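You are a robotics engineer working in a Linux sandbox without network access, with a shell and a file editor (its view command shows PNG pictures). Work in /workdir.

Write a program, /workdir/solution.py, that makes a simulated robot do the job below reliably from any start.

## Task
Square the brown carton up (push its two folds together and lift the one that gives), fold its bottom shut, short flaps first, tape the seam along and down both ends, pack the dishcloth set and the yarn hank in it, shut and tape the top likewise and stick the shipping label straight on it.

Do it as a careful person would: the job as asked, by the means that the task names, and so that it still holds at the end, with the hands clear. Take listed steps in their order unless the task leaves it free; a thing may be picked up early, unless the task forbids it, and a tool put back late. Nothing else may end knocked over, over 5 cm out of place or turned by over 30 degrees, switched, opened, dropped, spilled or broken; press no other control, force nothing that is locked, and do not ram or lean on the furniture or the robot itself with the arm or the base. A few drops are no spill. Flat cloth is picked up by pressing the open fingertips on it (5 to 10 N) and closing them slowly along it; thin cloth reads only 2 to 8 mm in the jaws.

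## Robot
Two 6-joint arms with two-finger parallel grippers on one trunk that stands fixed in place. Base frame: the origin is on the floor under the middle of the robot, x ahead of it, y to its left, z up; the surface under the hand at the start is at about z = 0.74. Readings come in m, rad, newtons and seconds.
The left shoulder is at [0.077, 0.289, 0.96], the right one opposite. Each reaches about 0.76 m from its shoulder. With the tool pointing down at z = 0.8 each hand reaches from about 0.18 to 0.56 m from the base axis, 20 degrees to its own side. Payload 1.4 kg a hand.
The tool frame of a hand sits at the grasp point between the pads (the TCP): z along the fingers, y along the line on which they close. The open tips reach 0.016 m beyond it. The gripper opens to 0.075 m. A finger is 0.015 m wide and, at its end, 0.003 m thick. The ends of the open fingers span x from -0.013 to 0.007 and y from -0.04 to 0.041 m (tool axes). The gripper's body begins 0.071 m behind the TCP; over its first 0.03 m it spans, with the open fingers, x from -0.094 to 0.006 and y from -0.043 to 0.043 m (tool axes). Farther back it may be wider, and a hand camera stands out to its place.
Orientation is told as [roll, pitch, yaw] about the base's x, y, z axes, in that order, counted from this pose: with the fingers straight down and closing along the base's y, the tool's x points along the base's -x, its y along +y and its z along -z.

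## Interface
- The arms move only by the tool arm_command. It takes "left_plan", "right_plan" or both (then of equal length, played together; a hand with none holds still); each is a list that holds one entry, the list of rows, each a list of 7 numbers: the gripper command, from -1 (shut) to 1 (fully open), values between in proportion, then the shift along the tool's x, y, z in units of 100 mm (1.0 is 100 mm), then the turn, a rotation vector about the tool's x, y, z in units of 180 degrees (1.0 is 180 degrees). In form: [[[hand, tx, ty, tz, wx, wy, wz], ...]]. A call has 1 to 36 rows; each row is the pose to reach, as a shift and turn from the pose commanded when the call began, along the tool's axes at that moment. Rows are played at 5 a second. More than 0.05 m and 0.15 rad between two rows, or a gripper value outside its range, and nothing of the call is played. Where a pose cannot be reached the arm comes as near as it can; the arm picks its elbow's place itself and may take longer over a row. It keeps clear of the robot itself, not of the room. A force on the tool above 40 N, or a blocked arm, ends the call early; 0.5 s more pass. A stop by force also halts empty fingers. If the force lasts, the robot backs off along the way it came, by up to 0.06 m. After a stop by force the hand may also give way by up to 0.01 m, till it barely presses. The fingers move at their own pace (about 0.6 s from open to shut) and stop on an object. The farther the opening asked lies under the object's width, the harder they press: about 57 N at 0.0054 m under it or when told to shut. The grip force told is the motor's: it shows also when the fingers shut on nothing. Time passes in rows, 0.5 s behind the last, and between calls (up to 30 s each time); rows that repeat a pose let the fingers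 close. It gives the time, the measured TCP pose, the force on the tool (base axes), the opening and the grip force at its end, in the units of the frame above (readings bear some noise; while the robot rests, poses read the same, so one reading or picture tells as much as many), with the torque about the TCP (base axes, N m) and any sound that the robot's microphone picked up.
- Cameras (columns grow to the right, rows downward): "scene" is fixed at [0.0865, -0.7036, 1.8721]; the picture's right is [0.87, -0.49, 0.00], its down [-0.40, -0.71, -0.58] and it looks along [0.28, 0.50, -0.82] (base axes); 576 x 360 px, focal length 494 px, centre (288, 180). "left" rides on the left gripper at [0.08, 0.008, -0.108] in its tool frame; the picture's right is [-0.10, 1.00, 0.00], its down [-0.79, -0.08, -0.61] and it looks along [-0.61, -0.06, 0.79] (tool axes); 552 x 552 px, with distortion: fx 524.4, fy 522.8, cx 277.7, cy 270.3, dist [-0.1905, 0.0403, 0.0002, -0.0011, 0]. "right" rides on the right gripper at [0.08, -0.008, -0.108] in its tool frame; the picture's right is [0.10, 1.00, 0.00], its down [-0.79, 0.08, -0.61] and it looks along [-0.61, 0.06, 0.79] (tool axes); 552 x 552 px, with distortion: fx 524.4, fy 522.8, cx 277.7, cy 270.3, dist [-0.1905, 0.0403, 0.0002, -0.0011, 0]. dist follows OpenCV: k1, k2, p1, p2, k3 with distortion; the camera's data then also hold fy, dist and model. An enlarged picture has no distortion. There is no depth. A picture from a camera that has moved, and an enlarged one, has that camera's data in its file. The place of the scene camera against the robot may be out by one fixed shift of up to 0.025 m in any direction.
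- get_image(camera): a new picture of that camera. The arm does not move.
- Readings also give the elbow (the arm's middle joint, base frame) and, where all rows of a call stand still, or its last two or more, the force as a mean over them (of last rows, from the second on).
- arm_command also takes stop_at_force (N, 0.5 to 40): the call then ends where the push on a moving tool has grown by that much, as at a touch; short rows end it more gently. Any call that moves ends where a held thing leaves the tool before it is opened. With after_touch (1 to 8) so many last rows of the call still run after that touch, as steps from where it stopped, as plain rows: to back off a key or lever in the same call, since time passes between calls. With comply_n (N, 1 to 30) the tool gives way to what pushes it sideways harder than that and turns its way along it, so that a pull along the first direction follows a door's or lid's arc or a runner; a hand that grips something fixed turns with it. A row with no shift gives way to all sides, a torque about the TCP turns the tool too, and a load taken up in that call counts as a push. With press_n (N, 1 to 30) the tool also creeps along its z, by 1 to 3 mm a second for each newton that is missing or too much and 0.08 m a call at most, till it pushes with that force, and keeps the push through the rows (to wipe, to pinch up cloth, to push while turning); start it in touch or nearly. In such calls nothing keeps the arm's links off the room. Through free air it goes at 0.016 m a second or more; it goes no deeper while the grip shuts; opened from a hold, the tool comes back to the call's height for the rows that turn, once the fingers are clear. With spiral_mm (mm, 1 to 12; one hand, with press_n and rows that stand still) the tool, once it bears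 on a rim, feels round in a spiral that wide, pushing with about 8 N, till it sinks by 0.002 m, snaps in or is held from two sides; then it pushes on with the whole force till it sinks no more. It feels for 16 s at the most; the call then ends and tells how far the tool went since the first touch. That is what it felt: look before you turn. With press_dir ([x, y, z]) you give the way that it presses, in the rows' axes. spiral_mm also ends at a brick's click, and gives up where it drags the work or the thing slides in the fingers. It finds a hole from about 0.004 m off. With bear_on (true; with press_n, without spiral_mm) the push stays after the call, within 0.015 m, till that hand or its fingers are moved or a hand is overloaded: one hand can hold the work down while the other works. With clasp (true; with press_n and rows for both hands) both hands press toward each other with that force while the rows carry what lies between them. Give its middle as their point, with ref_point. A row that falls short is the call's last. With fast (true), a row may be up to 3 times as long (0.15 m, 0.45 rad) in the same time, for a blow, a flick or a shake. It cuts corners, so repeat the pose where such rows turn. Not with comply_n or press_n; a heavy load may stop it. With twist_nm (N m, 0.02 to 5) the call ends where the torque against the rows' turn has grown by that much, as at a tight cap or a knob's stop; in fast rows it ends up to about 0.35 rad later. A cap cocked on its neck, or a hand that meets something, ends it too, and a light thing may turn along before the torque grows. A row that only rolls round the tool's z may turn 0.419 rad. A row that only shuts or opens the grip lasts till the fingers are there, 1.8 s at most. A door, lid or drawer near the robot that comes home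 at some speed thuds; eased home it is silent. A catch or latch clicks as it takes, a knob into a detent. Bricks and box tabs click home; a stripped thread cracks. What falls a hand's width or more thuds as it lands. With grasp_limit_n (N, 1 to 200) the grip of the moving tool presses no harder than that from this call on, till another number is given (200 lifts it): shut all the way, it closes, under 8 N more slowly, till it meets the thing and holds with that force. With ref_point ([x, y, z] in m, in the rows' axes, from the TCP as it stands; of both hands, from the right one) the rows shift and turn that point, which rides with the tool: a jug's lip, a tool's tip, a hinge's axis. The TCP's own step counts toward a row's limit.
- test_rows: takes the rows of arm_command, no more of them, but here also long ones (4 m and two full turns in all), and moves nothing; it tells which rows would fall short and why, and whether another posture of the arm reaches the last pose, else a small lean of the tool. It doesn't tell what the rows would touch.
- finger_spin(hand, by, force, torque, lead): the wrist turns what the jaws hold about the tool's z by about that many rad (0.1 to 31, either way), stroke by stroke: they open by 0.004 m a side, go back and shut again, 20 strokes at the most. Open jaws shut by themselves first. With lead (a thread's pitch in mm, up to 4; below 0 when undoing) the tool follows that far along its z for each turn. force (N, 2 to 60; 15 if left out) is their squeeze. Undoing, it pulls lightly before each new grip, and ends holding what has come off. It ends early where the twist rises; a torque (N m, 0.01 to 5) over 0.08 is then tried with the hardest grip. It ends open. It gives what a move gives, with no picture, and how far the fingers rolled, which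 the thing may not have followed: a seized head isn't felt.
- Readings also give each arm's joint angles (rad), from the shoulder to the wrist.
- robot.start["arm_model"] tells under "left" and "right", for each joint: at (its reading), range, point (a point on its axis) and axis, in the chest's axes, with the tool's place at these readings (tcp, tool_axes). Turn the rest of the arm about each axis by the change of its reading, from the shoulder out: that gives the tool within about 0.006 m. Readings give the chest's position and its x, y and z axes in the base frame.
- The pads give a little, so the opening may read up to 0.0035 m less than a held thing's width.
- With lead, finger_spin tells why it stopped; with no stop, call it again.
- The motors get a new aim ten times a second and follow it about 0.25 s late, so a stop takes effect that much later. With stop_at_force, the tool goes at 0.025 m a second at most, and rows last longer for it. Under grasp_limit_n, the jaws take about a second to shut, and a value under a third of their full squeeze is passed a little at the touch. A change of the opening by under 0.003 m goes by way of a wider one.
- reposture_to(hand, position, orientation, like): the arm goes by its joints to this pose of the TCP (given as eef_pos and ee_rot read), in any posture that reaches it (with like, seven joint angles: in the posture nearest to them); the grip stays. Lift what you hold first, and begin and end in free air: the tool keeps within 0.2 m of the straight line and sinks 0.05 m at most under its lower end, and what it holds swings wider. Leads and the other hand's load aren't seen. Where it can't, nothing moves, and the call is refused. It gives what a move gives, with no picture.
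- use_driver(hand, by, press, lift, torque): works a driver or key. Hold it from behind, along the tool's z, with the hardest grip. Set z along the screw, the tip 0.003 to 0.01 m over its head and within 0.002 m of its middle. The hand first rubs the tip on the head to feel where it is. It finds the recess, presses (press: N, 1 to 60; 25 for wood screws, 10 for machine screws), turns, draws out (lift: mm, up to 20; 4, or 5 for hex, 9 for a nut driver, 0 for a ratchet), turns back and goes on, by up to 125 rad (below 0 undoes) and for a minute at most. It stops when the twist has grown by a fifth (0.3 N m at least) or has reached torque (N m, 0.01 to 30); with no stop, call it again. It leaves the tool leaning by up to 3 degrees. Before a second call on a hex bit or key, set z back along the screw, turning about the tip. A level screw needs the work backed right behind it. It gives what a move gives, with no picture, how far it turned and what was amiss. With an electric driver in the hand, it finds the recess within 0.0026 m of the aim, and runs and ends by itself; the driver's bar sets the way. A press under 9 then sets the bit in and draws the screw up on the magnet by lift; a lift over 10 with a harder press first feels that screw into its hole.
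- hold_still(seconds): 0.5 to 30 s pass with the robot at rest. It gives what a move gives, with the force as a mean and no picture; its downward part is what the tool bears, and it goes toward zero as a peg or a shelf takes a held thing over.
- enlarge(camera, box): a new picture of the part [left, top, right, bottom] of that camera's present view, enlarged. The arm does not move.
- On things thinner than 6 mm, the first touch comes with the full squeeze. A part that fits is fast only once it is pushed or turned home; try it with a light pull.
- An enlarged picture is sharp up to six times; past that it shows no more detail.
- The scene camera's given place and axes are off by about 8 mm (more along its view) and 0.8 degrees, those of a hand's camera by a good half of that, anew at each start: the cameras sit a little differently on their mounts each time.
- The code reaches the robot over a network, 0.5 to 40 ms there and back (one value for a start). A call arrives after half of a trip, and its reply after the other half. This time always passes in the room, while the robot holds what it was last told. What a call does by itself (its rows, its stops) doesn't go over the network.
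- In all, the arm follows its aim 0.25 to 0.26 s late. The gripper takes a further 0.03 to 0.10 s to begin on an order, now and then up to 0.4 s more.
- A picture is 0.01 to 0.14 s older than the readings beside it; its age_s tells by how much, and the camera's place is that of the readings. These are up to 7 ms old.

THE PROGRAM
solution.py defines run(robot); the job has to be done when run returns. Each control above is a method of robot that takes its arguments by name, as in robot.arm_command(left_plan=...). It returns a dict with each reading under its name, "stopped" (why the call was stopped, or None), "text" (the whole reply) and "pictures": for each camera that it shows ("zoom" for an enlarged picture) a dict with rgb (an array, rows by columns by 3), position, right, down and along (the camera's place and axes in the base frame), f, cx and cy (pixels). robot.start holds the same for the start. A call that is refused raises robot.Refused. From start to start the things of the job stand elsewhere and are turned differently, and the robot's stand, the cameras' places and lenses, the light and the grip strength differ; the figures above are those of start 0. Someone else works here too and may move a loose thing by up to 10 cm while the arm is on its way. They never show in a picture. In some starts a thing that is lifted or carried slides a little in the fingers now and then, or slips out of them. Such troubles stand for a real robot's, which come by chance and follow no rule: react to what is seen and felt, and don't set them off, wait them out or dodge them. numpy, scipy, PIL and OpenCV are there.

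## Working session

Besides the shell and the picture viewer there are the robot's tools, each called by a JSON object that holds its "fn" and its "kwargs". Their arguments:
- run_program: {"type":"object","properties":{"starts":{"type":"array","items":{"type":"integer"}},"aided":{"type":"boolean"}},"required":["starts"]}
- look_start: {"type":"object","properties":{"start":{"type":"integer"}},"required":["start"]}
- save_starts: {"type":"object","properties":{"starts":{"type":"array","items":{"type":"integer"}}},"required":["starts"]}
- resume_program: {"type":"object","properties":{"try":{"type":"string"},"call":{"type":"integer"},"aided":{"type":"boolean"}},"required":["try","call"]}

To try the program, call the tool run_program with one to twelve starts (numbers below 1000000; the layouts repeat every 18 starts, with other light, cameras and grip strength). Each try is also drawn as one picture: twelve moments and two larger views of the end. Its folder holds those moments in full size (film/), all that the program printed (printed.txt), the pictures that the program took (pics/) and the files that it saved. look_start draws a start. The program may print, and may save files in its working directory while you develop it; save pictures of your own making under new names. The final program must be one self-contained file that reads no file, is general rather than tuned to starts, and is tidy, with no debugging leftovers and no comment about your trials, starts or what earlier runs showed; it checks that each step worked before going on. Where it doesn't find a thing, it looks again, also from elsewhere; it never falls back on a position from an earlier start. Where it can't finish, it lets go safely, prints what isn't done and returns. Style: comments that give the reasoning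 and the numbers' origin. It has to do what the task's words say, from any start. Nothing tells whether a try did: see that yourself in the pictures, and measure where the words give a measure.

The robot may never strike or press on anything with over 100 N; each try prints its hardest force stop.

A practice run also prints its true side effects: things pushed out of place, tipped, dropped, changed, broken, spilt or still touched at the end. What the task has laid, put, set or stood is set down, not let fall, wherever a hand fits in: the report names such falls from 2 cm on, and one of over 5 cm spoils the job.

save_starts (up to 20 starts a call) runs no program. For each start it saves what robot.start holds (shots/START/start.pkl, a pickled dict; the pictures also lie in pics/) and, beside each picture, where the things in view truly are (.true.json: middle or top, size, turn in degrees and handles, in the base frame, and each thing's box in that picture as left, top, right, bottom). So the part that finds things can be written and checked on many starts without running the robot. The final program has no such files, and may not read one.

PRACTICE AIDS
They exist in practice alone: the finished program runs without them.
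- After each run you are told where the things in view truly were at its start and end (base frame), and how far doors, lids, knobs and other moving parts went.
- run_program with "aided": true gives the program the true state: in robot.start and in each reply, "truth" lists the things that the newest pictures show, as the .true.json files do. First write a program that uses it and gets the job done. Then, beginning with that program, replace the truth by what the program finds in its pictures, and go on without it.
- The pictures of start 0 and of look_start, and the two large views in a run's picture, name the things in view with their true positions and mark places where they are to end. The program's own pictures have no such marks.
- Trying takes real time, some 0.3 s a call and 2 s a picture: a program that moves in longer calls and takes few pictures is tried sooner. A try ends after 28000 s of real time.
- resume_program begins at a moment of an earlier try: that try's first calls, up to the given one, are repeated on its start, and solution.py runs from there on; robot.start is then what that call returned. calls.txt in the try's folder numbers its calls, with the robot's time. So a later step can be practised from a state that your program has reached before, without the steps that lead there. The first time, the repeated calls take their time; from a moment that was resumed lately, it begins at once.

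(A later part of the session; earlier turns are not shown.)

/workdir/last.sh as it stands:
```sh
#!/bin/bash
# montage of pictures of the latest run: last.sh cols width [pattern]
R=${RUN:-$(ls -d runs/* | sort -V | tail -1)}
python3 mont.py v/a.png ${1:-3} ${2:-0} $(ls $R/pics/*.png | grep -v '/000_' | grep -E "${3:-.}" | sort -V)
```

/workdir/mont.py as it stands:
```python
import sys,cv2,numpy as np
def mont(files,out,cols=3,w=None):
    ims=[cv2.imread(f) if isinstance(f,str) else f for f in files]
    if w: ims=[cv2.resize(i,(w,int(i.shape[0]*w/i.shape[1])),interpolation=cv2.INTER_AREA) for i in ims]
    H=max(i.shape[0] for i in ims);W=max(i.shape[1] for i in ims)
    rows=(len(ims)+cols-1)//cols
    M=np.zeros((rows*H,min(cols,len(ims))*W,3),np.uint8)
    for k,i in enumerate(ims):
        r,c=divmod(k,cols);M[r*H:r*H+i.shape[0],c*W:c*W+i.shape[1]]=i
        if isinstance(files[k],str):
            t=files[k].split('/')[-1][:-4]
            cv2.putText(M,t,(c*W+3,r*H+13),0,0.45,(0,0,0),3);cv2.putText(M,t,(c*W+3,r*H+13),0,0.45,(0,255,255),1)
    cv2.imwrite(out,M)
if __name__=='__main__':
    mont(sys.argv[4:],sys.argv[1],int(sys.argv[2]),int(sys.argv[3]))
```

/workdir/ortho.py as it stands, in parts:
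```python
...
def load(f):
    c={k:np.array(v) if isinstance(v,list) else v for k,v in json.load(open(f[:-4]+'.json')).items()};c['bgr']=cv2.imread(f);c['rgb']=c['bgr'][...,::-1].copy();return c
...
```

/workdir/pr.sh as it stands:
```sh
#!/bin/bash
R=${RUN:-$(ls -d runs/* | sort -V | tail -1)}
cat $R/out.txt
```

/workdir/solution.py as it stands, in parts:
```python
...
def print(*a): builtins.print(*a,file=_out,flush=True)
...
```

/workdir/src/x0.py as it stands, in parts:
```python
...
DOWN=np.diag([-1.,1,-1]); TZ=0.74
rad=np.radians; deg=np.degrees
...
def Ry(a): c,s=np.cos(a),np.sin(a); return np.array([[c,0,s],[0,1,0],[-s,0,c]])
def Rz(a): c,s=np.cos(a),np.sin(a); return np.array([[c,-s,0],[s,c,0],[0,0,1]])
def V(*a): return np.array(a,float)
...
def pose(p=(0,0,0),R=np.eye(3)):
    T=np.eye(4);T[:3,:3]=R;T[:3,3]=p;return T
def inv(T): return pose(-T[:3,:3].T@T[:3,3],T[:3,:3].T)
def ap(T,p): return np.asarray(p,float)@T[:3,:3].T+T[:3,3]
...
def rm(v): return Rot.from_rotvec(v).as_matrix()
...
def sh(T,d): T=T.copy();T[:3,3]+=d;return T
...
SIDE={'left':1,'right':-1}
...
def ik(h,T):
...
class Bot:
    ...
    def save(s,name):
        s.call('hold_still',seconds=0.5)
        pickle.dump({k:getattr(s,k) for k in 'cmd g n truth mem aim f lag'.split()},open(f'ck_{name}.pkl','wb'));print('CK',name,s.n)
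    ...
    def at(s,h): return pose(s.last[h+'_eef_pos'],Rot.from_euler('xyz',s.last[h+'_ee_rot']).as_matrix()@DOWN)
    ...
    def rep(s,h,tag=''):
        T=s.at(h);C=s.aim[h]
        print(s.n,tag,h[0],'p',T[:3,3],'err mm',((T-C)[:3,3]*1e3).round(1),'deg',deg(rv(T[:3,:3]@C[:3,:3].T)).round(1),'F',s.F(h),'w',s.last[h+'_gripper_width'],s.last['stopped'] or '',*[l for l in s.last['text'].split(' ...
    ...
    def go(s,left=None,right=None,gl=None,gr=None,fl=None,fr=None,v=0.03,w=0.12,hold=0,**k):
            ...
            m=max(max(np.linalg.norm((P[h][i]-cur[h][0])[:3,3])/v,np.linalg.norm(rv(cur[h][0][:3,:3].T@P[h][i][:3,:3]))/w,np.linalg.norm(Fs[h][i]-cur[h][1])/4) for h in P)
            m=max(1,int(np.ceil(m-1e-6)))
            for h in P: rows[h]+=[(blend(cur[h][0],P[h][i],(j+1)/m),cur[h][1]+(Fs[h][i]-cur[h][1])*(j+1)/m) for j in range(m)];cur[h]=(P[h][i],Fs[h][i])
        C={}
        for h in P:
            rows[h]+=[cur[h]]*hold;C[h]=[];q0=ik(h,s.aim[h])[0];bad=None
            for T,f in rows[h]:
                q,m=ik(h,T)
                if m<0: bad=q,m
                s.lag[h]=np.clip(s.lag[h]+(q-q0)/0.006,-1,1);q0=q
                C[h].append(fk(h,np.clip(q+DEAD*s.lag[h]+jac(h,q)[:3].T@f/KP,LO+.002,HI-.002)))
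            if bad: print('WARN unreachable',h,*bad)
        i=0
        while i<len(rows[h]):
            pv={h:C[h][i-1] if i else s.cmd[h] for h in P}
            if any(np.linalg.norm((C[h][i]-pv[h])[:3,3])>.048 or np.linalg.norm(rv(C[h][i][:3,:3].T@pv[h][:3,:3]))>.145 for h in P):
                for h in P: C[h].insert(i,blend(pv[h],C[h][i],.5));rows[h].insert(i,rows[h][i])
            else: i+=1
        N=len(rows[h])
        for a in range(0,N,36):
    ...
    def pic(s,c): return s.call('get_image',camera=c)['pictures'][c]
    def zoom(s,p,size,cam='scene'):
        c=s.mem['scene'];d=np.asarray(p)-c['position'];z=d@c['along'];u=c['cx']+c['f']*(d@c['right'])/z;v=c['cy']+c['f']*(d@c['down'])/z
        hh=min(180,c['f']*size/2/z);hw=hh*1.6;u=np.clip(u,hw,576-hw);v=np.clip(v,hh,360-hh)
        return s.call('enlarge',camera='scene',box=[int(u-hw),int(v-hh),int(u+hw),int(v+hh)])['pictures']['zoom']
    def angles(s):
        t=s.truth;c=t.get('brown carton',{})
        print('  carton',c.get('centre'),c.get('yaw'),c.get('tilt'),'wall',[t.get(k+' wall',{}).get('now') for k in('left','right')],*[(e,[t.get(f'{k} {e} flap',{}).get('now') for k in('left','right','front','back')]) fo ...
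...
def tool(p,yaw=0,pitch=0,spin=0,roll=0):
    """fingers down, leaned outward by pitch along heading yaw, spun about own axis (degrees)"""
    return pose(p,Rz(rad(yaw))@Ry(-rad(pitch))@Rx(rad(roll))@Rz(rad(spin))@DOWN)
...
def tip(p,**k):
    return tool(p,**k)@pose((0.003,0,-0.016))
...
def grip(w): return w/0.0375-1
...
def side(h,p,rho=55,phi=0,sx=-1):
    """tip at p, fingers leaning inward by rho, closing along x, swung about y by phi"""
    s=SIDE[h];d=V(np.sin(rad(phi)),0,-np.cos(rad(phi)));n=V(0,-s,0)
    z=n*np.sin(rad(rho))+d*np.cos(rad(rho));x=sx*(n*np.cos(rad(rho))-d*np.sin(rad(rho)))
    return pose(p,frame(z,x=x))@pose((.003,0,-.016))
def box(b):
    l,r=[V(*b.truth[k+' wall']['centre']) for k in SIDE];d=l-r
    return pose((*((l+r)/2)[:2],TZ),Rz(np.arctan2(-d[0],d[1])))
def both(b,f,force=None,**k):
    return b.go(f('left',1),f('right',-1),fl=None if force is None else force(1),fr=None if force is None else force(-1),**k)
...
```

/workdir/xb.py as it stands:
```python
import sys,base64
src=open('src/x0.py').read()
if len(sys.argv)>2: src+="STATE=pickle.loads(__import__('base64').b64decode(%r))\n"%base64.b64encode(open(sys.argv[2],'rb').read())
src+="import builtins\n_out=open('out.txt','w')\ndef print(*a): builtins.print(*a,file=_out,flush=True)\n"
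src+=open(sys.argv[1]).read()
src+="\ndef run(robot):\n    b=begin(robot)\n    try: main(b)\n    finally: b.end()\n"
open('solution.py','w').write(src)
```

View /workdir/v/a.png

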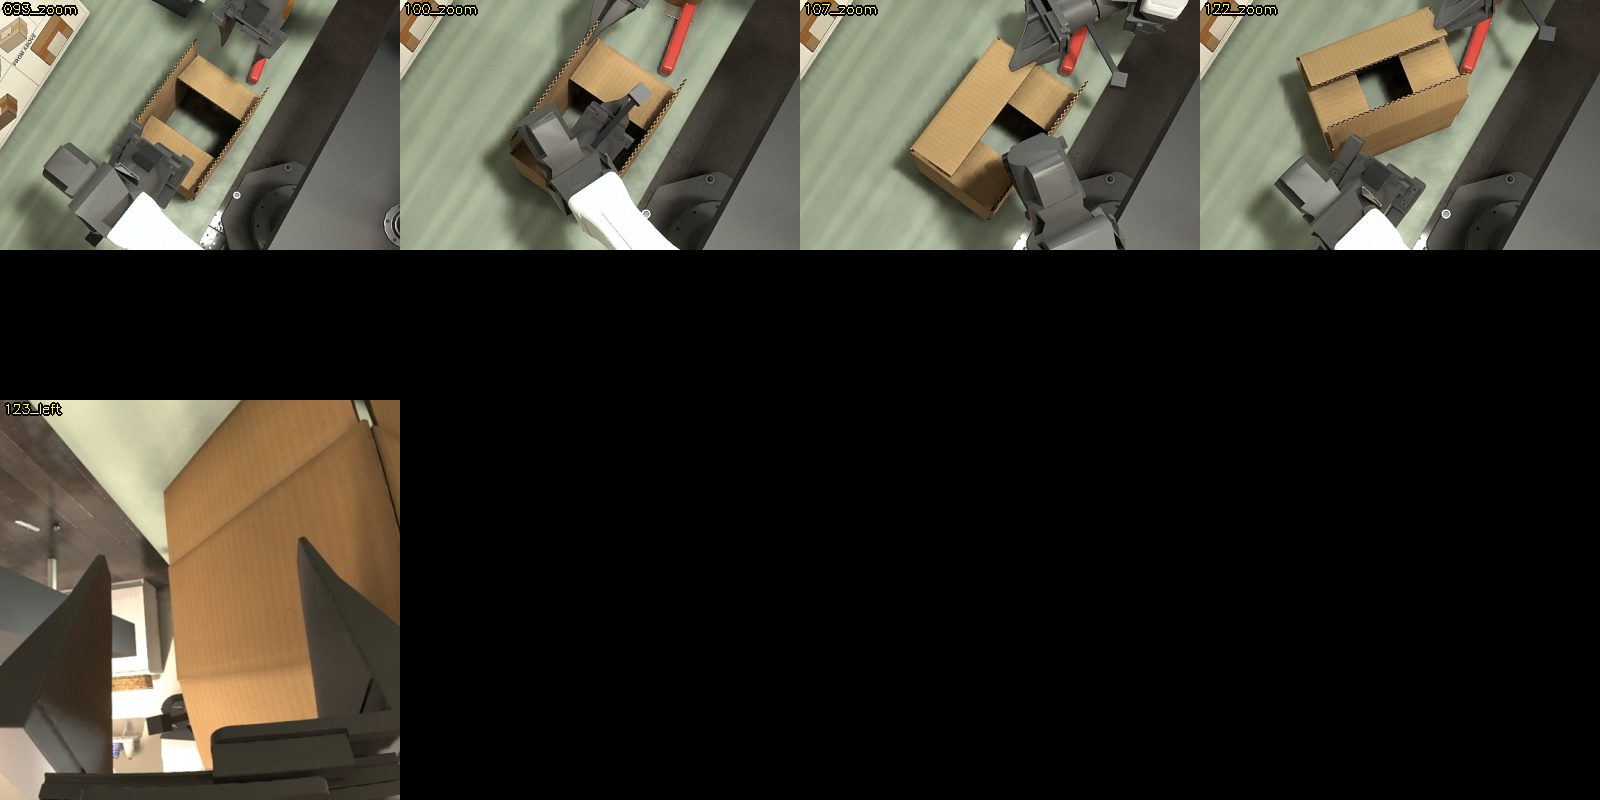

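```bash
cd /workdir && cat > /tmp/r1.py <<'E'
exec(open('/workdir/src/x0.py').read())
for cx,cy in ((.36,0),(.40,0),(.44,0),(.40,.05),(.40,-.05)):
 for H in (.178,.103):
  C=pose((cx,cy,TZ));o=[]
  for h,s in SIDE.items():
   for e in (1,-1):
    best=max((min(ik(h,C@pose((e*.0755,0,H),Ry(-e*rad(a)))@side(h,(0,s*(.08+out),.048),rho,0,sx))[1] for a in(0,30,65) for out in (0,.05)),rho,sx) for rho in range(50,90,5) for sx in(1,-1))
    o.append((h[0],e,round(float(best[0]),2),*best[1:]))
  print(cx,cy,H,o)
E
python3 /tmp/r1.py
```

```text
0.36 0 0.178 [('l', 1, 0.3, 70, -1), ('l', -1, -0.11, 75, 1), ('r', 1, 0.3, 70, -1), ('r', -1, -0.11, 75, 1)]
0.36 0 0.103 [('l', 1, 0.21, 70, 1), ('l', -1, 0.06, 70, 1), ('r', 1, 0.21, 70, 1), ('r', -1, 0.06, 70, 1)]
0.4 0 0.178 [('l', 1, 0.4, 65, -1), ('l', -1, -0.21, 75, 1), ('r', 1, 0.4, 65, -1), ('r', -1, -0.21, 75, 1)]
0.4 0 0.103 [('l', 1, 0.29, 55, 1), ('l', -1, -0.02, 75, 1), ('r', 1, 0.29, 55, 1), ('r', -1, -0.02, 75, 1)]
0.44 0 0.178 [('l', 1, 0.32, 65, -1), ('l', -1, -0.29, 80, 1), ('r', 1, 0.32, 65, -1), ('r', -1, -0.29, 80, 1)]
0.44 0 0.103 [('l', 1, 0.35, 50, -1), ('l', -1, -0.14, 80, 1), ('r', 1, 0.35, 50, -1), ('r', -1, -0.14, 80, 1)]
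0.4 0.05 0.178 [('l', 1, 0.26, 50, 1), ('l', -1, -0.32, 80, 1), ('r', 1, 0.43, 65, -1), ('r', -1, 0.04, 80, -1)]
0.4 0.05 0.103 [('l', 1, 0.41, 55, 1), ('l', -1, -0.14, 80, 1), ('r', 1, 0.24, 50, -1), ('r', -1, 0.08, 75, -1)]
0.4 -0.05 0.178 [('l', 1, 0.43, 65, -1), ('l', -1, 0.04, 80, -1), ('r', 1, 0.26, 50, 1), ('r', -1, -0.32, 80, 1)]
0.4 -0.05 0.103 [('l', 1, 0.24, 50, -1), ('l', -1, 0.08, 75, -1), ('r', 1, 0.41, 55, 1), ('r', -1, -0.14, 80, 1)]
```

```bash
cd /workdir && cat >> src/x0.py <<'E'
def gun(b,tag=''):
    t=b.truth['red tape gun'];T=b.at('right')
    print('  gun',tag,t['centre'],t['yaw'],t['tilt'],'in tool c',ap(inv(T),t['centre']),'h',ap(inv(T),t['handles'][0]),[k for k in b.truth if 'tape' in k])
ROLLER=pose((0.192,0.0335,-0.009))
def take_gun(b):
    t=b.truth['red tape gun'];yaw=t['yaw'];u=V(np.cos(rad(yaw)),np.sin(rad(yaw)),0)
    p=V(*t['handles'][0])+u*0.04
    G=lambda z:tip((p[0],p[1],TZ+z),spin=yaw+180)
    b.go(right=G(.15),gr=0.5)
    b.go(right=G(0.004),v=.012,hold=2)
    b.go(gr=-1,hold=4);b.rep('right');gun(b)
    b.go(right=G(.2),v=.012,fr=(0,0,5))
E
cat > exp/e10.py <<'E'
def main(b):
    b.zoom((.4,.04,.85),0.5)
    C=box(b);print(C);H=.178
    A=lambda z,x=-.02:C@side('left',(x,-.06,H+z),45,9,1)
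    def pinch(h,e,a,out=0,rho=62): return C@pose((e*.0755,0,H),Ry(-e*rad(a)))@side(h,(0.001*e,SIDE[h]*(.08+out),.048),rho,0,1)
    P=lambda a,out=0:pinch('right',1,a,out,65)
    N=lambda a,out=0:pinch('left',-1,a,out,75)
    both(b,lambda h,s:[C@tip((0,s*.2,.25),pitch=25,roll=-45*s),C@side(h,(0,s*.18,.25),55,20,1)],gl=-1,gr=grip(.05))
    b.go([A(.08,0),A(.06)],[P(0,.07),P(0,.05)])
    b.go(A(-.008),P(0),v=.01,hold=1)
    b.go(gr=-1,hold=3)
    b.go(right=[P(20),P(45)],fr=(0,0,-3),v=.008)
    b.go([A(.04,-.025),A(.09,-.025)],[P(62),P(82)],fr=(0,0,-3),v=.012);b.angles()
    b.go(left=[sh(N(0,.07),V(0,0,.05)),N(0,.06)],gl=grip(.05));b.go(left=N(0),v=.01);b.go(gl=-1,hold=3)
    b.go(left=[N(20),N(40),N(58)],v=.008,hold=12);b.rep('left');b.angles()
    b.go(N(45),P(70),gl=grip(.015),gr=grip(.015),hold=2);b.go(N(45,.06),P(70,.07),v=.012);b.angles()
    b.save('lo')
    L=lambda z,x=0:C@side('left',(x,.06,H+z),50,10)
    b.go(left=[C@side('left',(0,.18,.25),55,20,1),C@tip((0,.2,.25),pitch=25,roll=-45),L(.09,-.01)],gl=1)
    b.go(left=[L(.05,-.01),L(0.02),L(0)],v=.008,fl=[(0,0,-3),(0,0,-8),(0,0,-14)],hold=2);b.rep('left');b.angles()
    b.zoom((.4,.04,.85),0.4);b.angles();b.pic('left')
    take_gun(b)
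    b.go(right=[tool((.42,-.28,1.05),pitch=45,spin=90),tool((.42,-.28,1.1),pitch=90,spin=0)],fr=(0,0,5))
    b.zoom((.4,-.1,.85),0.6);b.angles()
    b.save('held')
E
python3 xb.py exp/e10.py runs/022_start4/ck_sh.pkl
```

```text
(no output)
```

{"fn": "resume_program", "kwargs": {"try": "022_start4", "call": 69, "aided": true}}

```text
start 4: the program ran to its end; ended at 175 s after 25 calls; force stops 0; side effects: parcel is still touched; parcel left bottom is still touched; tape gun is still touched; parcel front bottom is still touched; picture: runs/026_start4/film.png
truly, at the start (base frame, m): brown carton middle [0.463, 0.165, 0.742], turned -90.0 degrees; dishcloth set middle [0.412, 0.483, 0.765], turned -130.0 degrees; brown carton inside top [0.418, 0.165, 0.818], turned -90.0 degrees; yarn hank middle [0.565, 0.487, 0.766], turned -111.0 degrees; shipping label middle [0.588, -0.26, 0.815], turned -90.0 degrees; brown carton back bottom flap middle [0.374, 0.015, 0.751], turned to 0.0 degrees (shut 90.0, open 0.0); brown carton left bottom flap middle [0.378, 0.2, 0.748], turned to 0.0 degrees (shut 90.0, open 0.0); brown carton front bottom flap middle [0.374, 0.165, 0.742], turned to 0.0 degrees (shut 90.0, open 0.0); brown carton left wall middle [0.463, 0.2, 0.748], turned to 2.0 degrees (shut 90.0, open 0.0); brown carton back wall middle [0.463, 0.015, 0.751], turned to 178.0 degrees (shut 90.0, open 0.0); brown carton left top flap middle [0.548, 0.2, 0.748], turned to 0.0 degrees (shut 90.0, open 0.0); brown carton front top flap middle [0.552, 0.165, 0.742], turned to 0.0 degrees (shut 90.0, open 0.0); brown carton back top flap middle [0.552, 0.015, 0.751], turned to 0.0 degrees (shut 90.0, open 0.0); red tape gun middle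 [0.397, -0.284, 0.769], turned -80.0 degrees
truly, at the end (base frame, m): brown carton middle [0.349, 0.06, 0.866], turned -112.0 degrees; dishcloth set middle [0.412, 0.483, 0.765], turned -130.0 degrees; brown carton inside top [0.42, 0.031, 0.911], turned -112.0 degrees; yarn hank middle [0.576, 0.522, 0.766], turned -112.0 degrees; shipping label middle [0.588, -0.26, 0.815], turned -90.0 degrees; brown carton left bottom flap middle [0.448, 0.101, 0.899], turned to 111.3 degrees (shut 90.0, open 0.0); brown carton left wall middle [0.462, 0.133, 0.866], turned to 88.8 degrees (shut 90.0, open 0.0); red tape gun middle [0.409, -0.296, 1.053], turned 32.0 degrees; brown carton front bottom flap middle [0.364, 0.054, 0.952], turned to 24.7 degrees (shut 90.0, open 0.0); brown carton back bottom flap middle [0.465, 0.01, 0.944], turned to 45.5 degrees (shut 90.0, open 0.0); brown carton left top flap middle [0.462, 0.133, 0.781], turned to 1.1 degrees (shut 90.0, open 0.0); brown carton back wall middle [0.49, 0.0, 0.866], turned to 91.2 degrees (shut 90.0, open 0.0); brown carton front top flap middle [0.347, 0.061, 0.778], turned to -3.8 degrees (shut 90.0, open 0.0); brown carton right bottom flap middle [0.392, -0.038, 0.915], turned to 87.6 degrees (shut 90.0, open 0.0); brown carton back top flap middle [0.488, 0.0, 0.778], turned to 3.9 degrees (shut 90.0, open 0.0); brown carton right wall middle [0.377, -0.074, 0.866], turned to 88.8 degrees (shut 90.0, open 0.0)
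truly, parts that move: brown carton back bottom flap turns from 90 (shut) to 0 (open) degrees: 0 at the start, 0 to 79.6 on the way, 45.5 at the end; brown carton left bottom flap turns from 90 (shut) to 0 (open) degrees: 0 at the start, 0 to 111.3 on the way, 111.3 at the end; brown carton front bottom flap turns from 90 (shut) to 0 (open) degrees: 0 at the start, -1.5 to 37.8 on the way, 24.7 at the end; brown carton left wall turns from 90 (shut) to 0 (open) degrees: 2 at the start, 2 to 90.3 on the way, 88.8 at the end; brown carton back wall turns from 90 (shut) to 0 (open) degrees: 178 at the start, 89.7 to 178 on the way, 91.2 at the end; brown carton left top flap turns from 90 (shut) to 0 (open) degrees: 0 at the start, 0 to 1.2 on the way, 1.1 at the end; brown carton front top flap turns from 90 (shut) to 0 (open) degrees: 0 at the start, -15.2 to 2.3 on the way, -3.8 at the end; brown carton back top flap turns from 90 (shut) to 0 (open) degrees: 0 at the start, 0 to 7.1 on the way, 3.9 at the end
```

```bash
cd /workdir && ./pr.sh | cut -c1-200; ./last.sh 4 400
```

```text
[[ 0.9964  0.0849  0.      0.4035]
 [-0.0849  0.9964  0.      0.0425]
 [ 0.      0.      1.      0.74  ]
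 [ 0.      0.      0.      1.    ]]
WARN unreachable right [0.1851 0.5    1.8138 0.3081 0.5085 2.1507] -0.09170902583770957
WARN unreachable right [0.1851 0.5    1.8138 0.3081 0.5085 2.1507] -0.09170902583770957
WARN unreachable right [ 0.2065  0.3918  2.0603 -0.0981  0.5979  2.0712] -0.01216264715577653
  carton [0.326, 0.05, 0.867] -96.0 90 wall [89.5, 89.5] ('bottom', [88.9, 89.1, -1.5, 79.4]) ('top', [1.2, -0.0, 1.0, 0.7])
WARN unreachable left [-0.2629  0.54    1.8695  1.6367  0.4321  0.6199] -0.10069485895048413
WARN unreachable left [-0.0317  0.8221  1.6917  1.8052  0.3659  1.3975] -0.2692074462613214
80  l p [0.3922 0.1356 0.9541] err mm [ 9.9 -3.7  6.1] deg [ -0.5 -22.5  -1.2] F [-12.3   1.9  20.3] w 0.004 
  carton [0.348, 0.048, 0.864] -100.0 89 wall [89.2, 89.2] ('bottom', [88.9, 89.1, 37.8, 79.5]) ('top', [1.2, -0.0, -15.2, 7.1])
WARN unreachable left [-0.0345  0.7341  1.7596  1.6662  0.3562  1.3267] -0.1301715351922077
WARN unreachable left [-0.2096  0.8146  1.6609  1.8549  0.5132  1.1394] -0.318927033767906
  carton [0.345, 0.062, 0.866] -112.0 90 wall [88.5, 88.5] ('bottom', [85.3, 87.9, 17.8, 45.7]) ('top', [1.2, -0.0, -0.5, 0.4])
CK lo 83
WARN unreachable left [-0.239   0.6332  1.6019  1.5725  0.5674  1.0615] -0.03651972053139474
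85  l p [0.4041 0.1246 0.9155] err mm [ -4.3   8.1 -10.4] deg [2.2 1.4 0.7] F [-0.5  1.5 13.1] w 0.0749 
  carton [0.349, 0.061, 0.866] -112.0 90 wall [88.6, 88.6] ('bottom', [109.2, 87.8, 23.9, 45.5]) ('top', [1.2, -0.0, -3.8, 3.8])
  carton [0.349, 0.061, 0.866] -112.0 90 wall [88.6, 88.6] ('bottom', [109.2, 87.8, 23.9, 45.5]) ('top', [1.2, -0.0, -3.8, 3.8])
90  r p [ 0.3698 -0.2376  0.7589] err mm [-1.7 -0.3 -1.1] deg [-0.3 -0.2  0.6] F [-0.2 -0.6  1.8] w 0.0218 
  gun  [0.397, -0.284, 0.769] -80.0 0 in tool c [ 0.0507 -0.0182 -0.0098] h [-0.0431 -0.0012 -0.0103] ['red tape gun']
  carton [0.349, 0.06, 0.866] -112.0 90 wall [88.8, 88.8] ('bottom', [111.2, 87.6, 24.7, 45.5]) ('top', [1.1, -0.0, -3.8, 3.9])
CK held 94
```

View /workdir/v/a.png

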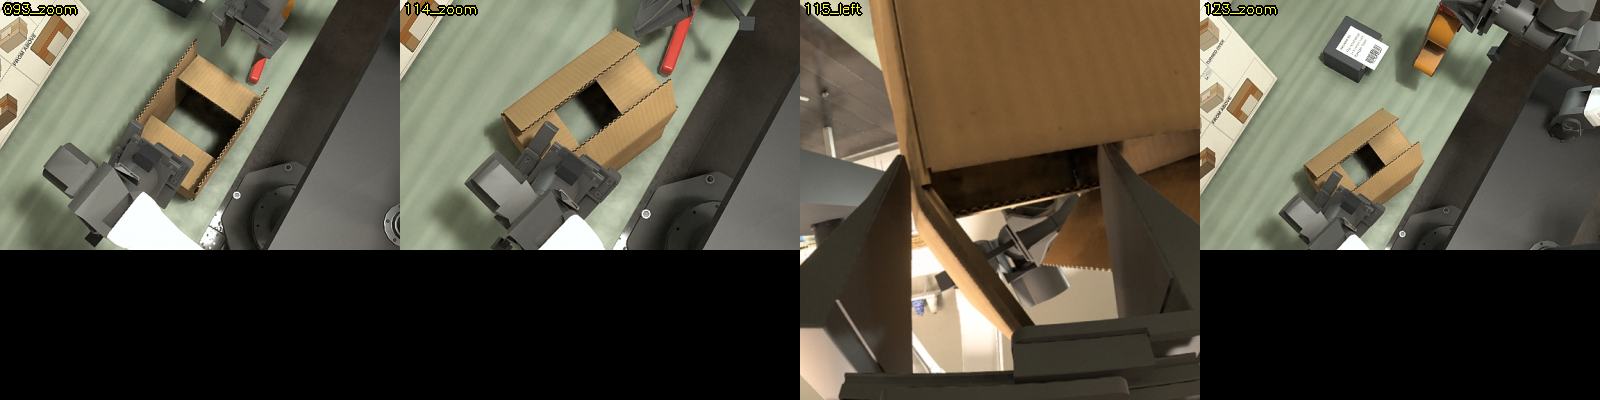

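```bash
cd /workdir && cat > dry.py <<'E'
"""dry run of an exploration build: ideal arms, frozen truth"""
import os,sys,pickle,json
src=open('/workdir/solution.py').read();os.makedirs('/tmp/dry',exist_ok=True);os.chdir('/tmp/dry')
G={};exec(src,G);globals().update({k:G[k] for k in 'np pose rm Rot DOWN SIDE tool'.split()})
class Fake:
    class Refused(Exception): pass
    def __init__(s):
        st=G['STATE'];s.T=dict(st['cmd']) if st else {h:tool((.33,.15*k,.97)) for h,k in SIDE.items()}
        s.start=s.r()
        if not st:
            n=sys.argv[1];s.start['pictures']=pickle.load(open(f'/workdir/shots/{n}/start.pkl','rb'))['pictures']
            d=json.load(open(f'/workdir/shots/{n}/pics/000_scene.true.json'));s.start['truth']=d if isinstance(d,list) else d.get('things',d)
    def r(s):
        d={'stopped':None,'text':'','pictures':{k:None for k in('left','right','scene','zoom')}}
        for h,T in s.T.items(): d.update({h+'_eef_pos':T[:3,3],h+'_ee_rot':Rot.from_matrix(T[:3,:3]@DOWN).as_euler('xyz'),h+'_force':[0,0,0],h+'_gripper_width':0})
        return d
    def arm_command(s,**k):
        for h in SIDE:
            if h+'_plan' in k: w=np.array(k[h+'_plan'][0][-1]);s.T[h]=s.T[h]@pose(w[1:4]/10,rm(w[4:]*np.pi))
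        return s.r()
    def __getattr__(s,n): return lambda **k:s.r()
G['run'](Fake())
L=open('out.txt').read().split('\n')
print('\n'.join(l for l in L if 'WARN' in l or 'unreach' in l) or 'dry ok')
E
sed -i "s/print('WARN unreachable',h,\*bad)/print('WARN unreachable call',s.n+1,'line',[f.lineno-MAIN0 for f in __import__('traceback').extract_stack() if f.name=='main'],h,*bad)/; s/if m<0: bad=q,m/if m<0.02 and (not bad or m<bad[1]): bad=q.round(2),round(m,2)/" src/x0.py
sed -i 's/^src+=open(sys.argv\[1\]).read()/src+="MAIN0=%d\\n"%(src.count("\\n")+1)+open(sys.argv[1]).read()/' xb.py
cat > exp/e10.py <<'E'
def main(b):
    b.zoom((.4,.04,.85),0.5)
    C=box(b);print(C);H=.178
    A=lambda z,x=-.02:C@side('left',(x,-.06,H+z),45,9,1)
    def pinch(h,e,a,out=0,rho=62): return C@pose((e*.0755,0,H),Ry(-e*rad(a)))@side(h,(0.001*e,SIDE[h]*(.08+out),.048),rho,0,1)
    P=lambda a,out=0:pinch('right',1,a,out,60)
    N=lambda x,z:C@tip((x,0,H+z),pitch=25,roll=-20,yaw=-20)
    both(b,lambda h,s:[C@tip((0,s*.2,.25),pitch=25,roll=-45*s),C@side(h,(0,s*.18,.25),55,20,1)],gl=-1,gr=grip(.05))
    b.go([A(.08,0),A(.06)],[P(6,.07),P(6,.05)])
    b.go(A(-.008),P(6),v=.01,hold=1)
    b.go(gr=-1,hold=3)
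    b.go(right=[P(20),P(45)],fr=(0,0,-3),v=.008)
    b.go([A(.04,-.025),A(.09,-.025)],[P(62),P(84)],fr=(0,0,-3),v=.012);b.angles()
    b.go(left=[sh(N(-.1,.11),V(0.02,.06,0)),N(-.105,.1),N(-.105,.058)])
    for x,z,f in ((-.07,.058,3),(-.05,.055,4),(-.035,.045,4),(-.025,.025,2),(-.022,0,0)):
        b.go(left=N(x,z),fl=(f,0,f-5),fr=(-f,0,-3),v=.008);b.rep('left',z);b.angles()
    b.go(fl=(0,0,-8),hold=10)
    b.go(right=P(65));b.go(gr=grip(.03),hold=2);b.go(right=P(58,.07),v=.012);b.angles()
    b.go(right=[C@side('right',(.03,-.14,H+.09),60,30,1),C@side('right',(.03,-.07,H+.08),60,30,1)]);b.go(right=C@side('right',(.03,-.07,H),45,30,1),fr=(0,0,-6),hold=15);b.angles()
    b.go(left=N(-.035,.08),right=C@side('right',(.04,-.07,H+.08),45,30,1),v=.01);b.angles()
    b.save('lo')
    C=box(b)
    L=lambda z,x=0:C@side('left',(x,.06,H+z),50,10)
    b.go(L(.08),C@tip((0,-.22,.25),pitch=25,roll=45),gl=1)
    b.go(left=[L(.05),L(0.02),L(0)],v=.008,fl=[(0,0,-3),(0,0,-8),(0,0,-14)],hold=2);b.rep('left');b.angles()
    b.zoom((.4,.04,.85),0.4);b.angles();b.pic('left')
    take_gun(b)
    b.go(right=[tool((.42,-.28,1.05),pitch=45,spin=90),tool((.42,-.28,1.1),pitch=90,spin=0)],fr=(0,0,5))
    b.zoom((.4,-.1,.85),0.6);b.angles()
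    b.save('held')
E
python3 xb.py exp/e10.py runs/022_start4/ck_sh.pkl; python3 dry.py
```

```text
WARN unreachable call 72 line [9] left [0.46 0.22 1.89 0.55 0.91 2.05] 0.01
WARN unreachable call 73 line [10] left [0.46 0.33 2.04 0.29 0.91 2.05] 0.01
WARN unreachable call 73 line [10] right [0.2  0.44 1.84 0.32 0.62 2.08] -0.02
WARN unreachable call 74 line [11] right [0.2  0.44 1.84 0.32 0.62 2.08] -0.02
WARN unreachable call 75 line [12] right [0.21 0.41 1.91 0.22 0.64 2.07] -0.01
WARN unreachable call 76 line [13] left [0.46 0.25 1.98 0.43 0.91 2.05] 0.0
```

{"fn": "resume_program", "kwargs": {"try": "022_start4", "call": 69, "aided": true}}

```text
start 4: the program ran to its end; ended at 181 s after 32 calls; force stops 0; side effects: parcel is still touched; parcel left bottom is still touched; tape gun is still touched; parcel front bottom is still touched; picture: runs/027_start4/film.png
truly, at the start (base frame, m): brown carton middle [0.463, 0.165, 0.742], turned -90.0 degrees; dishcloth set middle [0.412, 0.483, 0.765], turned -130.0 degrees; brown carton inside top [0.418, 0.165, 0.818], turned -90.0 degrees; yarn hank middle [0.565, 0.487, 0.766], turned -111.0 degrees; shipping label middle [0.588, -0.26, 0.815], turned -90.0 degrees; brown carton back bottom flap middle [0.374, 0.015, 0.751], turned to 0.0 degrees (shut 90.0, open 0.0); brown carton left bottom flap middle [0.378, 0.2, 0.748], turned to 0.0 degrees (shut 90.0, open 0.0); brown carton front bottom flap middle [0.374, 0.165, 0.742], turned to 0.0 degrees (shut 90.0, open 0.0); brown carton left wall middle [0.463, 0.2, 0.748], turned to 2.0 degrees (shut 90.0, open 0.0); brown carton back wall middle [0.463, 0.015, 0.751], turned to 178.0 degrees (shut 90.0, open 0.0);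 brown carton left top flap middle [0.548, 0.2, 0.748], turned to 0.0 degrees (shut 90.0, open 0.0); brown carton front top flap middle [0.552, 0.165, 0.742], turned to 0.0 degrees (shut 90.0, open 0.0); brown carton back top flap middle [0.552, 0.015, 0.751], turned to 0.0 degrees (shut 90.0, open 0.0); red tape gun middle [0.397, -0.284, 0.769], turned -80.0 degrees
truly, at the end (base frame, m): brown carton middle [0.386, 0.068, 0.866], turned -118.0 degrees; dishcloth set middle [0.412, 0.483, 0.765], turned -130.0 degrees; brown carton inside top [0.453, 0.032, 0.911], turned -118.0 degrees; yarn hank middle [0.576, 0.522, 0.766], turned -112.0 degrees; shipping label middle [0.588, -0.26, 0.815], turned -90.0 degrees; brown carton left bottom flap middle [0.491, 0.101, 0.893], turned to 122.3 degrees (shut 90.0, open 0.0); brown carton left wall middle [0.506, 0.13, 0.866], turned to 89.7 degrees (shut 90.0, open 0.0); red tape gun middle [0.409, -0.296, 1.053], turned 30.0 degrees; brown carton front bottom flap middle [0.409, 0.055, 0.944], turned to 44.9 degrees (shut 90.0, open 0.0); brown carton back bottom flap middle [0.5, 0.006, 0.947], turned to 38.5 degrees (shut 90.0, open 0.0); brown carton back wall middle [0.521, -0.005, 0.866], turned to 90.3 degrees (shut 90.0, open 0.0); brown carton front top flap middle [0.386, 0.068, 0.778], turned to 0.1 degrees (shut 90.0, open 0.0); brown carton right bottom flap middle [0.418, -0.033, 0.916], turned to 86.3 degrees (shut 90.0, open 0.0); brown carton back top flap middle [0.52, -0.005, 0.778], turned to 0.9 degrees (shut 90.0, open 0.0); brown carton right wall middle [0.4, -0.067, 0.866], turned to 89.7 degrees (shut 90.0, open 0.0); label feeder middle [0.614, -0.26, 0.777], turned -90.0 degrees
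truly, parts that move: brown carton back bottom flap turns from 90 (shut) to 0 (open) degrees: 0 at the start, 0 to 79.1 on the way, 38.5 at the end; brown carton left bottom flap turns from 90 (shut) to 0 (open) degrees: 0 at the start, 0 to 122.3 on the way, 122.3 at the end; brown carton front bottom flap turns from 90 (shut) to 0 (open) degrees: 0 at the start, -1.5 to 64.7 on the way, 44.9 at the end; brown carton left wall turns from 90 (shut) to 0 (open) degrees: 2 at the start, 2 to 90.3 on the way, 89.7 at the end; brown carton back wall turns from 90 (shut) to 0 (open) degrees: 178 at the start, 89.7 to 178 on the way, 90.3 at the end; brown carton left top flap turns from 90 (shut) to 0 (open) degrees: 0 at the start, 0 to 1.2 on the way, 1.1 at the end; brown carton front top flap turns from 90 (shut) to 0 (open) degrees: 0 at the start, -9.7 to 1.1 on the way, 0.1 at the end; brown carton back top flap turns from 90 (shut) to 0 (open) degrees: 0 at the start, 0 to 8.2 on the way, 0.9 at the end
```

```bash
cd /workdir && ./pr.sh | grep -v WARN | cut -c1-200; ./last.sh 4 400
```

```text
[[ 0.9964  0.0849  0.      0.4035]
 [-0.0849  0.9964  0.      0.0425]
 [ 0.      0.      1.      0.74  ]
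 [ 0.      0.      0.      1.    ]]
  carton [0.321, 0.049, 0.867] -95.0 88 wall [89.7, 89.7] ('bottom', [88.9, 89.0, -1.5, 79.1]) ('top', [1.2, -0.0, -0.1, 0.8])
78 0.058 l p [0.3232 0.0593 0.9862] err mm [-4.6  2.1 -2.2] deg [ 0.5  1.  -0.3] F [-6.3  1.7  1.3] w 0.0 
  carton [0.326, 0.049, 0.868] -96.0 90 wall [89.6, 89.6] ('bottom', [88.9, 89.0, 12.5, 78.8]) ('top', [1.2, -0.0, 0.2, 0.8])
79 0.055 l p [0.3413 0.0577 0.9822] err mm [-6.5  2.2 -3.2] deg [ 0.2  1.7 -0.8] F [-6.4  0.7  1. ] w 0.0 
  carton [0.329, 0.049, 0.868] -97.0 90 wall [89.6, 89.6] ('bottom', [88.9, 89.0, 23.8, 78.7]) ('top', [1.2, -0.0, -0.4, 1.1])
80 0.045 l p [0.3501 0.0548 0.9781] err mm [-12.6   0.5   2.7] deg [-0.4  2.4 -0.9] F [-6.5  1.   3.5] w 0.0 
  carton [0.332, 0.049, 0.868] -98.0 90 wall [89.6, 89.6] ('bottom', [88.9, 89.0, 30.7, 78.8]) ('top', [1.2, -0.0, -1.5, 1.6])
81 0.025 l p [0.3465 0.0562 0.9557] err mm [-26.2   2.8   0.3] deg [ 0.1  5.6 -1.6] F [-5.4  0.4  7. ] w 0.0 
  carton [0.339, 0.049, 0.867] -99.0 90 wall [89.6, 89.6] ('bottom', [88.9, 89.0, 33.3, 78.7]) ('top', [1.2, -0.0, -4.8, 2.3])
82 0 l p [0.3411 0.0567 0.9304] err mm [-34.5   3.6   0. ] deg [ 0.   7.  -2.3] F [-5.4  0.8  8.1] w 0.0 
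  carton [0.348, 0.049, 0.866] -101.0 90 wall [89.5, 89.5] ('bottom', [88.9, 89.0, 38.5, 78.5]) ('top', [1.2, -0.0, -9.7, 4.0])
  carton [0.358, 0.046, 0.866] -101.0 90 wall [89.6, 89.6] ('bottom', [86.0, 86.7, 36.4, 44.2]) ('top', [1.2, -0.0, -7.5, 7.9])
  carton [0.353, 0.047, 0.866] -101.0 90 wall [89.6, 89.6] ('bottom', [88.2, 87.9, 64.7, 44.4]) ('top', [1.2, -0.0, -3.9, 4.4])
  carton [0.362, 0.065, 0.866] -112.0 90 wall [90.0, 90.0] ('bottom', [85.8, 85.7, 34.5, 38.5]) ('top', [1.2, -0.0, 0.0, 0.3])
CK lo 90
92  l p [0.4503 0.1199 0.9033] err mm [ -9.2  14.8 -22.6] deg [3.3 3.3 0.8] F [1.3 0.9 8.6] w 0.0749 
  carton [0.386, 0.068, 0.866] -118.0 90 wall [89.7, 89.7] ('bottom', [120.9, 86.2, 44.0, 38.5]) ('top', [1.1, -0.0, 0.1, 0.9])
  carton [0.386, 0.068, 0.866] -118.0 90 wall [89.7, 89.7] ('bottom', [120.9, 86.2, 44.0, 38.5]) ('top', [1.1, -0.0, 0.1, 0.9])
97  r p [ 0.3691 -0.2373  0.7588] err mm [-2.4  0.  -1.2] deg [-0.3 -0.1  0.6] F [0.5 0.2 2. ] w 0.0218 
  gun  [0.396, -0.284, 0.769] -79.0 0 in tool c [ 0.0509 -0.0178 -0.0099] h [-0.0428 -0.0008 -0.0104] ['red tape gun']
  carton [0.386, 0.068, 0.866] -118.0 90 wall [89.7, 89.7] ('bottom', [122.3, 86.3, 44.9, 38.5]) ('top', [1.1, -0.0, 0.1, 0.9])
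CK held 101
```

View /workdir/v/a.png

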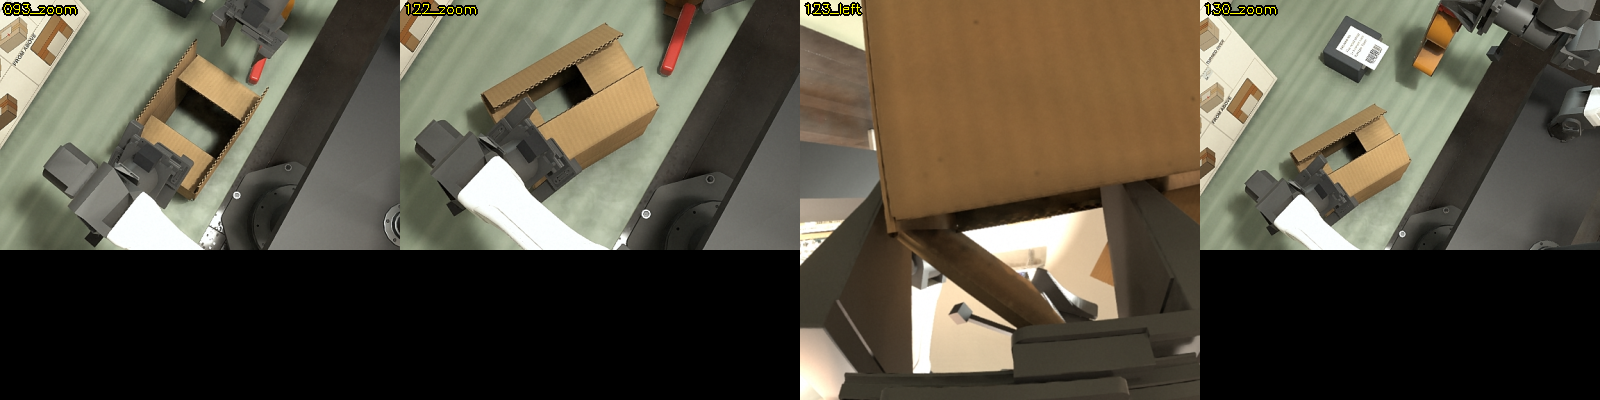

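```bash
cd /workdir
cat > /tmp/r1.py <<'E'
exec(open('/workdir/src/x0.py').read())
for cx,cy in ((.40,0),(.40,.06)):
 for psi in (0,-20,-40,-60,-90):
  for H in (.178,.103):
   C=pose((cx,cy,TZ),Rz(rad(psi)));o=[]
   for h,s in SIDE.items():
    for e in (1,-1):
     best=max((min(ik(h,C@pose((e*.0755,0,H),Ry(-e*rad(a)))@side('right',(0,-(.08+out),.048),rho,0,sx))[1] for a in(0,40,82) for out in (0,.05)),rho,sx) for rho in range(50,90,5) for sx in(1,-1))
     o.append((h[0],e,round(float(best[0]),2),*best[1:]))
   print(cx,cy,psi,H,o)
E
python3 /tmp/r1.py
```

```text
0.4 0 0 0.178 [('l', 1, -2.28, 50, -1), ('l', -1, -2.18, 85, 1), ('r', 1, 0.21, 70, 1), ('r', -1, -0.35, 80, 1)]
0.4 0 0 0.103 [('l', 1, -2.11, 50, -1), ('l', -1, -2.25, 85, 1), ('r', 1, 0.06, 80, 1), ('r', -1, -0.23, 80, 1)]
0.4 0 -20 0.178 [('l', 1, -1.86, 50, -1), ('l', -1, -1.45, 85, 1), ('r', 1, -0.23, 50, -1), ('r', -1, 0.07, 75, -1)]
0.4 0 -20 0.103 [('l', 1, -1.67, 50, -1), ('l', -1, -1.54, 85, 1), ('r', 1, -0.54, 70, 1), ('r', -1, 0.04, 65, -1)]
0.4 0 -40 0.178 [('l', 1, -1.24, 50, -1), ('l', -1, -1.25, 55, 1), ('r', 1, -0.02, 50, -1), ('r', -1, 0.2, 55, -1)]
0.4 0 -40 0.103 [('l', 1, -1.02, 50, -1), ('l', -1, -1.14, 65, 1), ('r', 1, -0.51, 50, -1), ('r', -1, 0.13, 50, -1)]
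0.4 0 -60 0.178 [('l', 1, -0.42, 50, 1), ('l', -1, -0.82, 85, 1), ('r', 1, 0.21, 60, -1), ('r', -1, -0.08, 50, -1)]
0.4 0 -60 0.103 [('l', 1, -0.29, 50, 1), ('l', -1, -0.73, 85, 1), ('r', 1, 0.13, 55, -1), ('r', -1, -0.59, 50, -1)]
0.4 0 -90 0.178 [('l', 1, 0.04, 60, 1), ('l', -1, -0.02, 85, -1), ('r', 1, -0.02, 85, -1), ('r', -1, 0.04, 60, 1)]
0.4 0 -90 0.103 [('l', 1, -0.16, 75, 1), ('l', -1, -0.08, 85, -1), ('r', 1, -0.08, 85, -1), ('r', -1, -0.16, 75, 1)]
0.4 0.06 0 0.178 [('l', 1, -1.83, 50, -1), ('l', -1, -1.64, 85, 1), ('r', 1, 0.08, 50, 1), ('r', -1, 0.02, 85, -1)]
0.4 0.06 0 0.103 [('l', 1, -1.64, 50, -1), ('l', -1, -1.72, 85, 1), ('r', 1, -0.07, 65, 1), ('r', -1, 0.02, 85, -1)]
0.4 0.06 -20 0.178 [('l', 1, -1.36, 50, -1), ('l', -1, -1.27, 70, 1), ('r', 1, -0.07, 50, -1), ('r', -1, 0.18, 70, -1)]
0.4 0.06 -20 0.103 [('l', 1, -1.15, 50, -1), ('l', -1, -1.16, 80, 1), ('r', 1, -0.51, 50, -1), ('r', -1, 0.11, 65, -1)]
0.4 0.06 -40 0.178 [('l', 1, -0.71, 50, -1), ('l', -1, -1.17, 85, 1), ('r', 1, 0.17, 50, -1), ('r', -1, 0.32, 50, -1)]
0.4 0.06 -40 0.103 [('l', 1, -0.49, 50, -1), ('l', -1, -1.12, 50, 1), ('r', 1, -0.2, 50, -1), ('r', -1, 0.02, 50, -1)]
0.4 0.06 -60 0.178 [('l', 1, -0.16, 50, 1), ('l', -1, -0.58, 85, 1), ('r', 1, 0.25, 65, -1), ('r', -1, -0.03, 50, -1)]
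0.4 0.06 -60 0.103 [('l', 1, 0.05, 55, 1), ('l', -1, -0.45, 85, 1), ('r', 1, 0.17, 60, -1), ('r', -1, -0.45, 50, -1)]
0.4 0.06 -90 0.178 [('l', 1, -0.12, 70, 1), ('l', -1, 0.01, 80, -1), ('r', 1, -0.02, 85, -1), ('r', -1, 0.15, 55, 1)]
0.4 0.06 -90 0.103 [('l', 1, -0.38, 75, 1), ('l', -1, -0.02, 75, -1), ('r', 1, -0.02, 85, -1), ('r', -1, 0.02, 70, 1)]
```

```bash
cd /workdir && cat > /tmp/r1.py <<'E'
exec(open('/workdir/src/x0.py').read())
print('first flap')
for cx,cy in ((.36,0),(.40,0),(.44,0),(.40,-.05),(.40,.05)):
 for psi in (0,10,20):
  o=[]
  for H in (.178,.103):
    C=pose((cx,cy,TZ),Rz(rad(psi)));e=1
    best=max((min(ik('right',C@pose((e*.0755,0,H),Ry(-e*rad(a)))@side('right',(0,-(.08+out),.048),rho,0,sx))[1] for a,out in((0,0),(0,.05),(45,0),(45,.05),(78,0))),rho,sx) for rho in range(40,80,5) for sx in(1,-1))
    l=max((min(ik('left',C@side('left',(-.02,-.06,H+z),42,phi,1))[1] for z in(0,.09)),phi) for phi in(-10,0,10))
    o.append((round(float(best[0]),2),*best[1:],'lie',round(float(l[0]),2),l[1]))
  print(cx,cy,psi,o)
print('second')
for cx,cy in ((.36,0),(.40,0),(.44,0),(.40,-.06),(.40,.06)):
 for psi in (-70,-90):
  o=[]
  for H in (.178,.103):
    f=lambda ps,a,rho,sx,up=0:ik('right',pose((cx,cy,TZ),Rz(rad(ps)))@pose((-.0755,0,H),Ry(rad(a)))@side('right',(0,0,.048+up),rho,0,sx))[1]
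    best=max((min(f(ps,a,rho,sx,up) for ps,a,up in((0,0,0),(0,0,.05),(psi/2,0,0),(psi,0,0),(psi,42,.05),(psi,70,0))),rho,sx) for rho in range(0,70,5) for sx in(1,-1))
    o.append((round(float(best[0]),2),*best[1:]))
  print(cx,cy,psi,o)
E
python3 /tmp/r1.py
```

```text
first flap
0.36 0 0 [(0.19, 70, 1, 'lie', -0.26, 10), (-0.05, 75, 1, 'lie', -0.26, 10)]
0.36 0 10 [(0.21, 45, 1, 'lie', -0.46, 10), (0.19, 70, 1, 'lie', -0.46, 10)]
0.36 0 20 [(-0.12, 40, 1, 'lie', -0.63, 10), (0.14, 45, 1, 'lie', -0.63, 10)]
0.4 0 0 [(0.28, 65, 1, 'lie', -0.2, 10), (0.1, 75, 1, 'lie', -0.2, 10)]
0.4 0 10 [(0.06, 45, 1, 'lie', -0.4, 10), (0.22, 60, 1, 'lie', -0.4, 10)]
0.4 0 20 [(-0.34, 40, 1, 'lie', -0.57, 10), (-0.16, 40, -1, 'lie', -0.57, 10)]
0.44 0 0 [(0.31, 55, 1, 'lie', -0.15, 10), (0.2, 70, 1, 'lie', -0.15, 10)]
0.44 0 10 [(-0.25, 40, -1, 'lie', -0.34, 10), (0.11, 40, 1, 'lie', -0.34, 10)]
0.44 0 20 [(-0.61, 40, 1, 'lie', -0.52, 10), (-0.37, 40, -1, 'lie', -0.52, 10)]
0.4 -0.05 0 [(0.26, 50, 1, 'lie', -0.3, 10), (0.15, 75, 1, 'lie', -0.3, 10)]
0.4 -0.05 10 [(-0.06, 40, 1, 'lie', -0.48, 10), (0.16, 50, 1, 'lie', -0.48, 10)]
0.4 -0.05 20 [(-0.41, 40, 1, 'lie', -0.65, 10), (-0.16, 40, -1, 'lie', -0.65, 10)]
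0.4 0.05 0 [(0.27, 40, -1, 'lie', -0.08, 10), (0.02, 65, 1, 'lie', -0.08, 10)]
0.4 0.05 10 [(0.24, 65, 1, 'lie', -0.29, 10), (0.27, 70, 1, 'lie', -0.29, 10)]
0.4 0.05 20 [(-0.26, 40, 1, 'lie', -0.48, 10), (-0.13, 40, 1, 'lie', -0.48, 10)]
second
0.36 0 -70 [(0.55, 40, -1), (0.61, 30, -1)]
0.36 0 -90 [(0.45, 35, -1), (0.44, 20, -1)]
0.4 0 -70 [(0.64, 45, -1), (0.65, 30, -1)]
0.4 0 -90 [(0.53, 45, -1), (0.44, 30, -1)]
0.44 0 -70 [(0.64, 50, -1), (0.7, 35, -1)]
0.44 0 -90 [(0.56, 50, -1), (0.46, 35, -1)]
0.4 -0.06 -70 [(0.55, 45, -1), (0.6, 35, -1)]
0.4 -0.06 -90 [(0.45, 40, -1), (0.54, 25, -1)]
0.4 0.06 -70 [(0.68, 45, -1), (0.61, 35, -1)]
0.4 0.06 -90 [(0.5, 60, -1), (0.32, 45, -1)]
```

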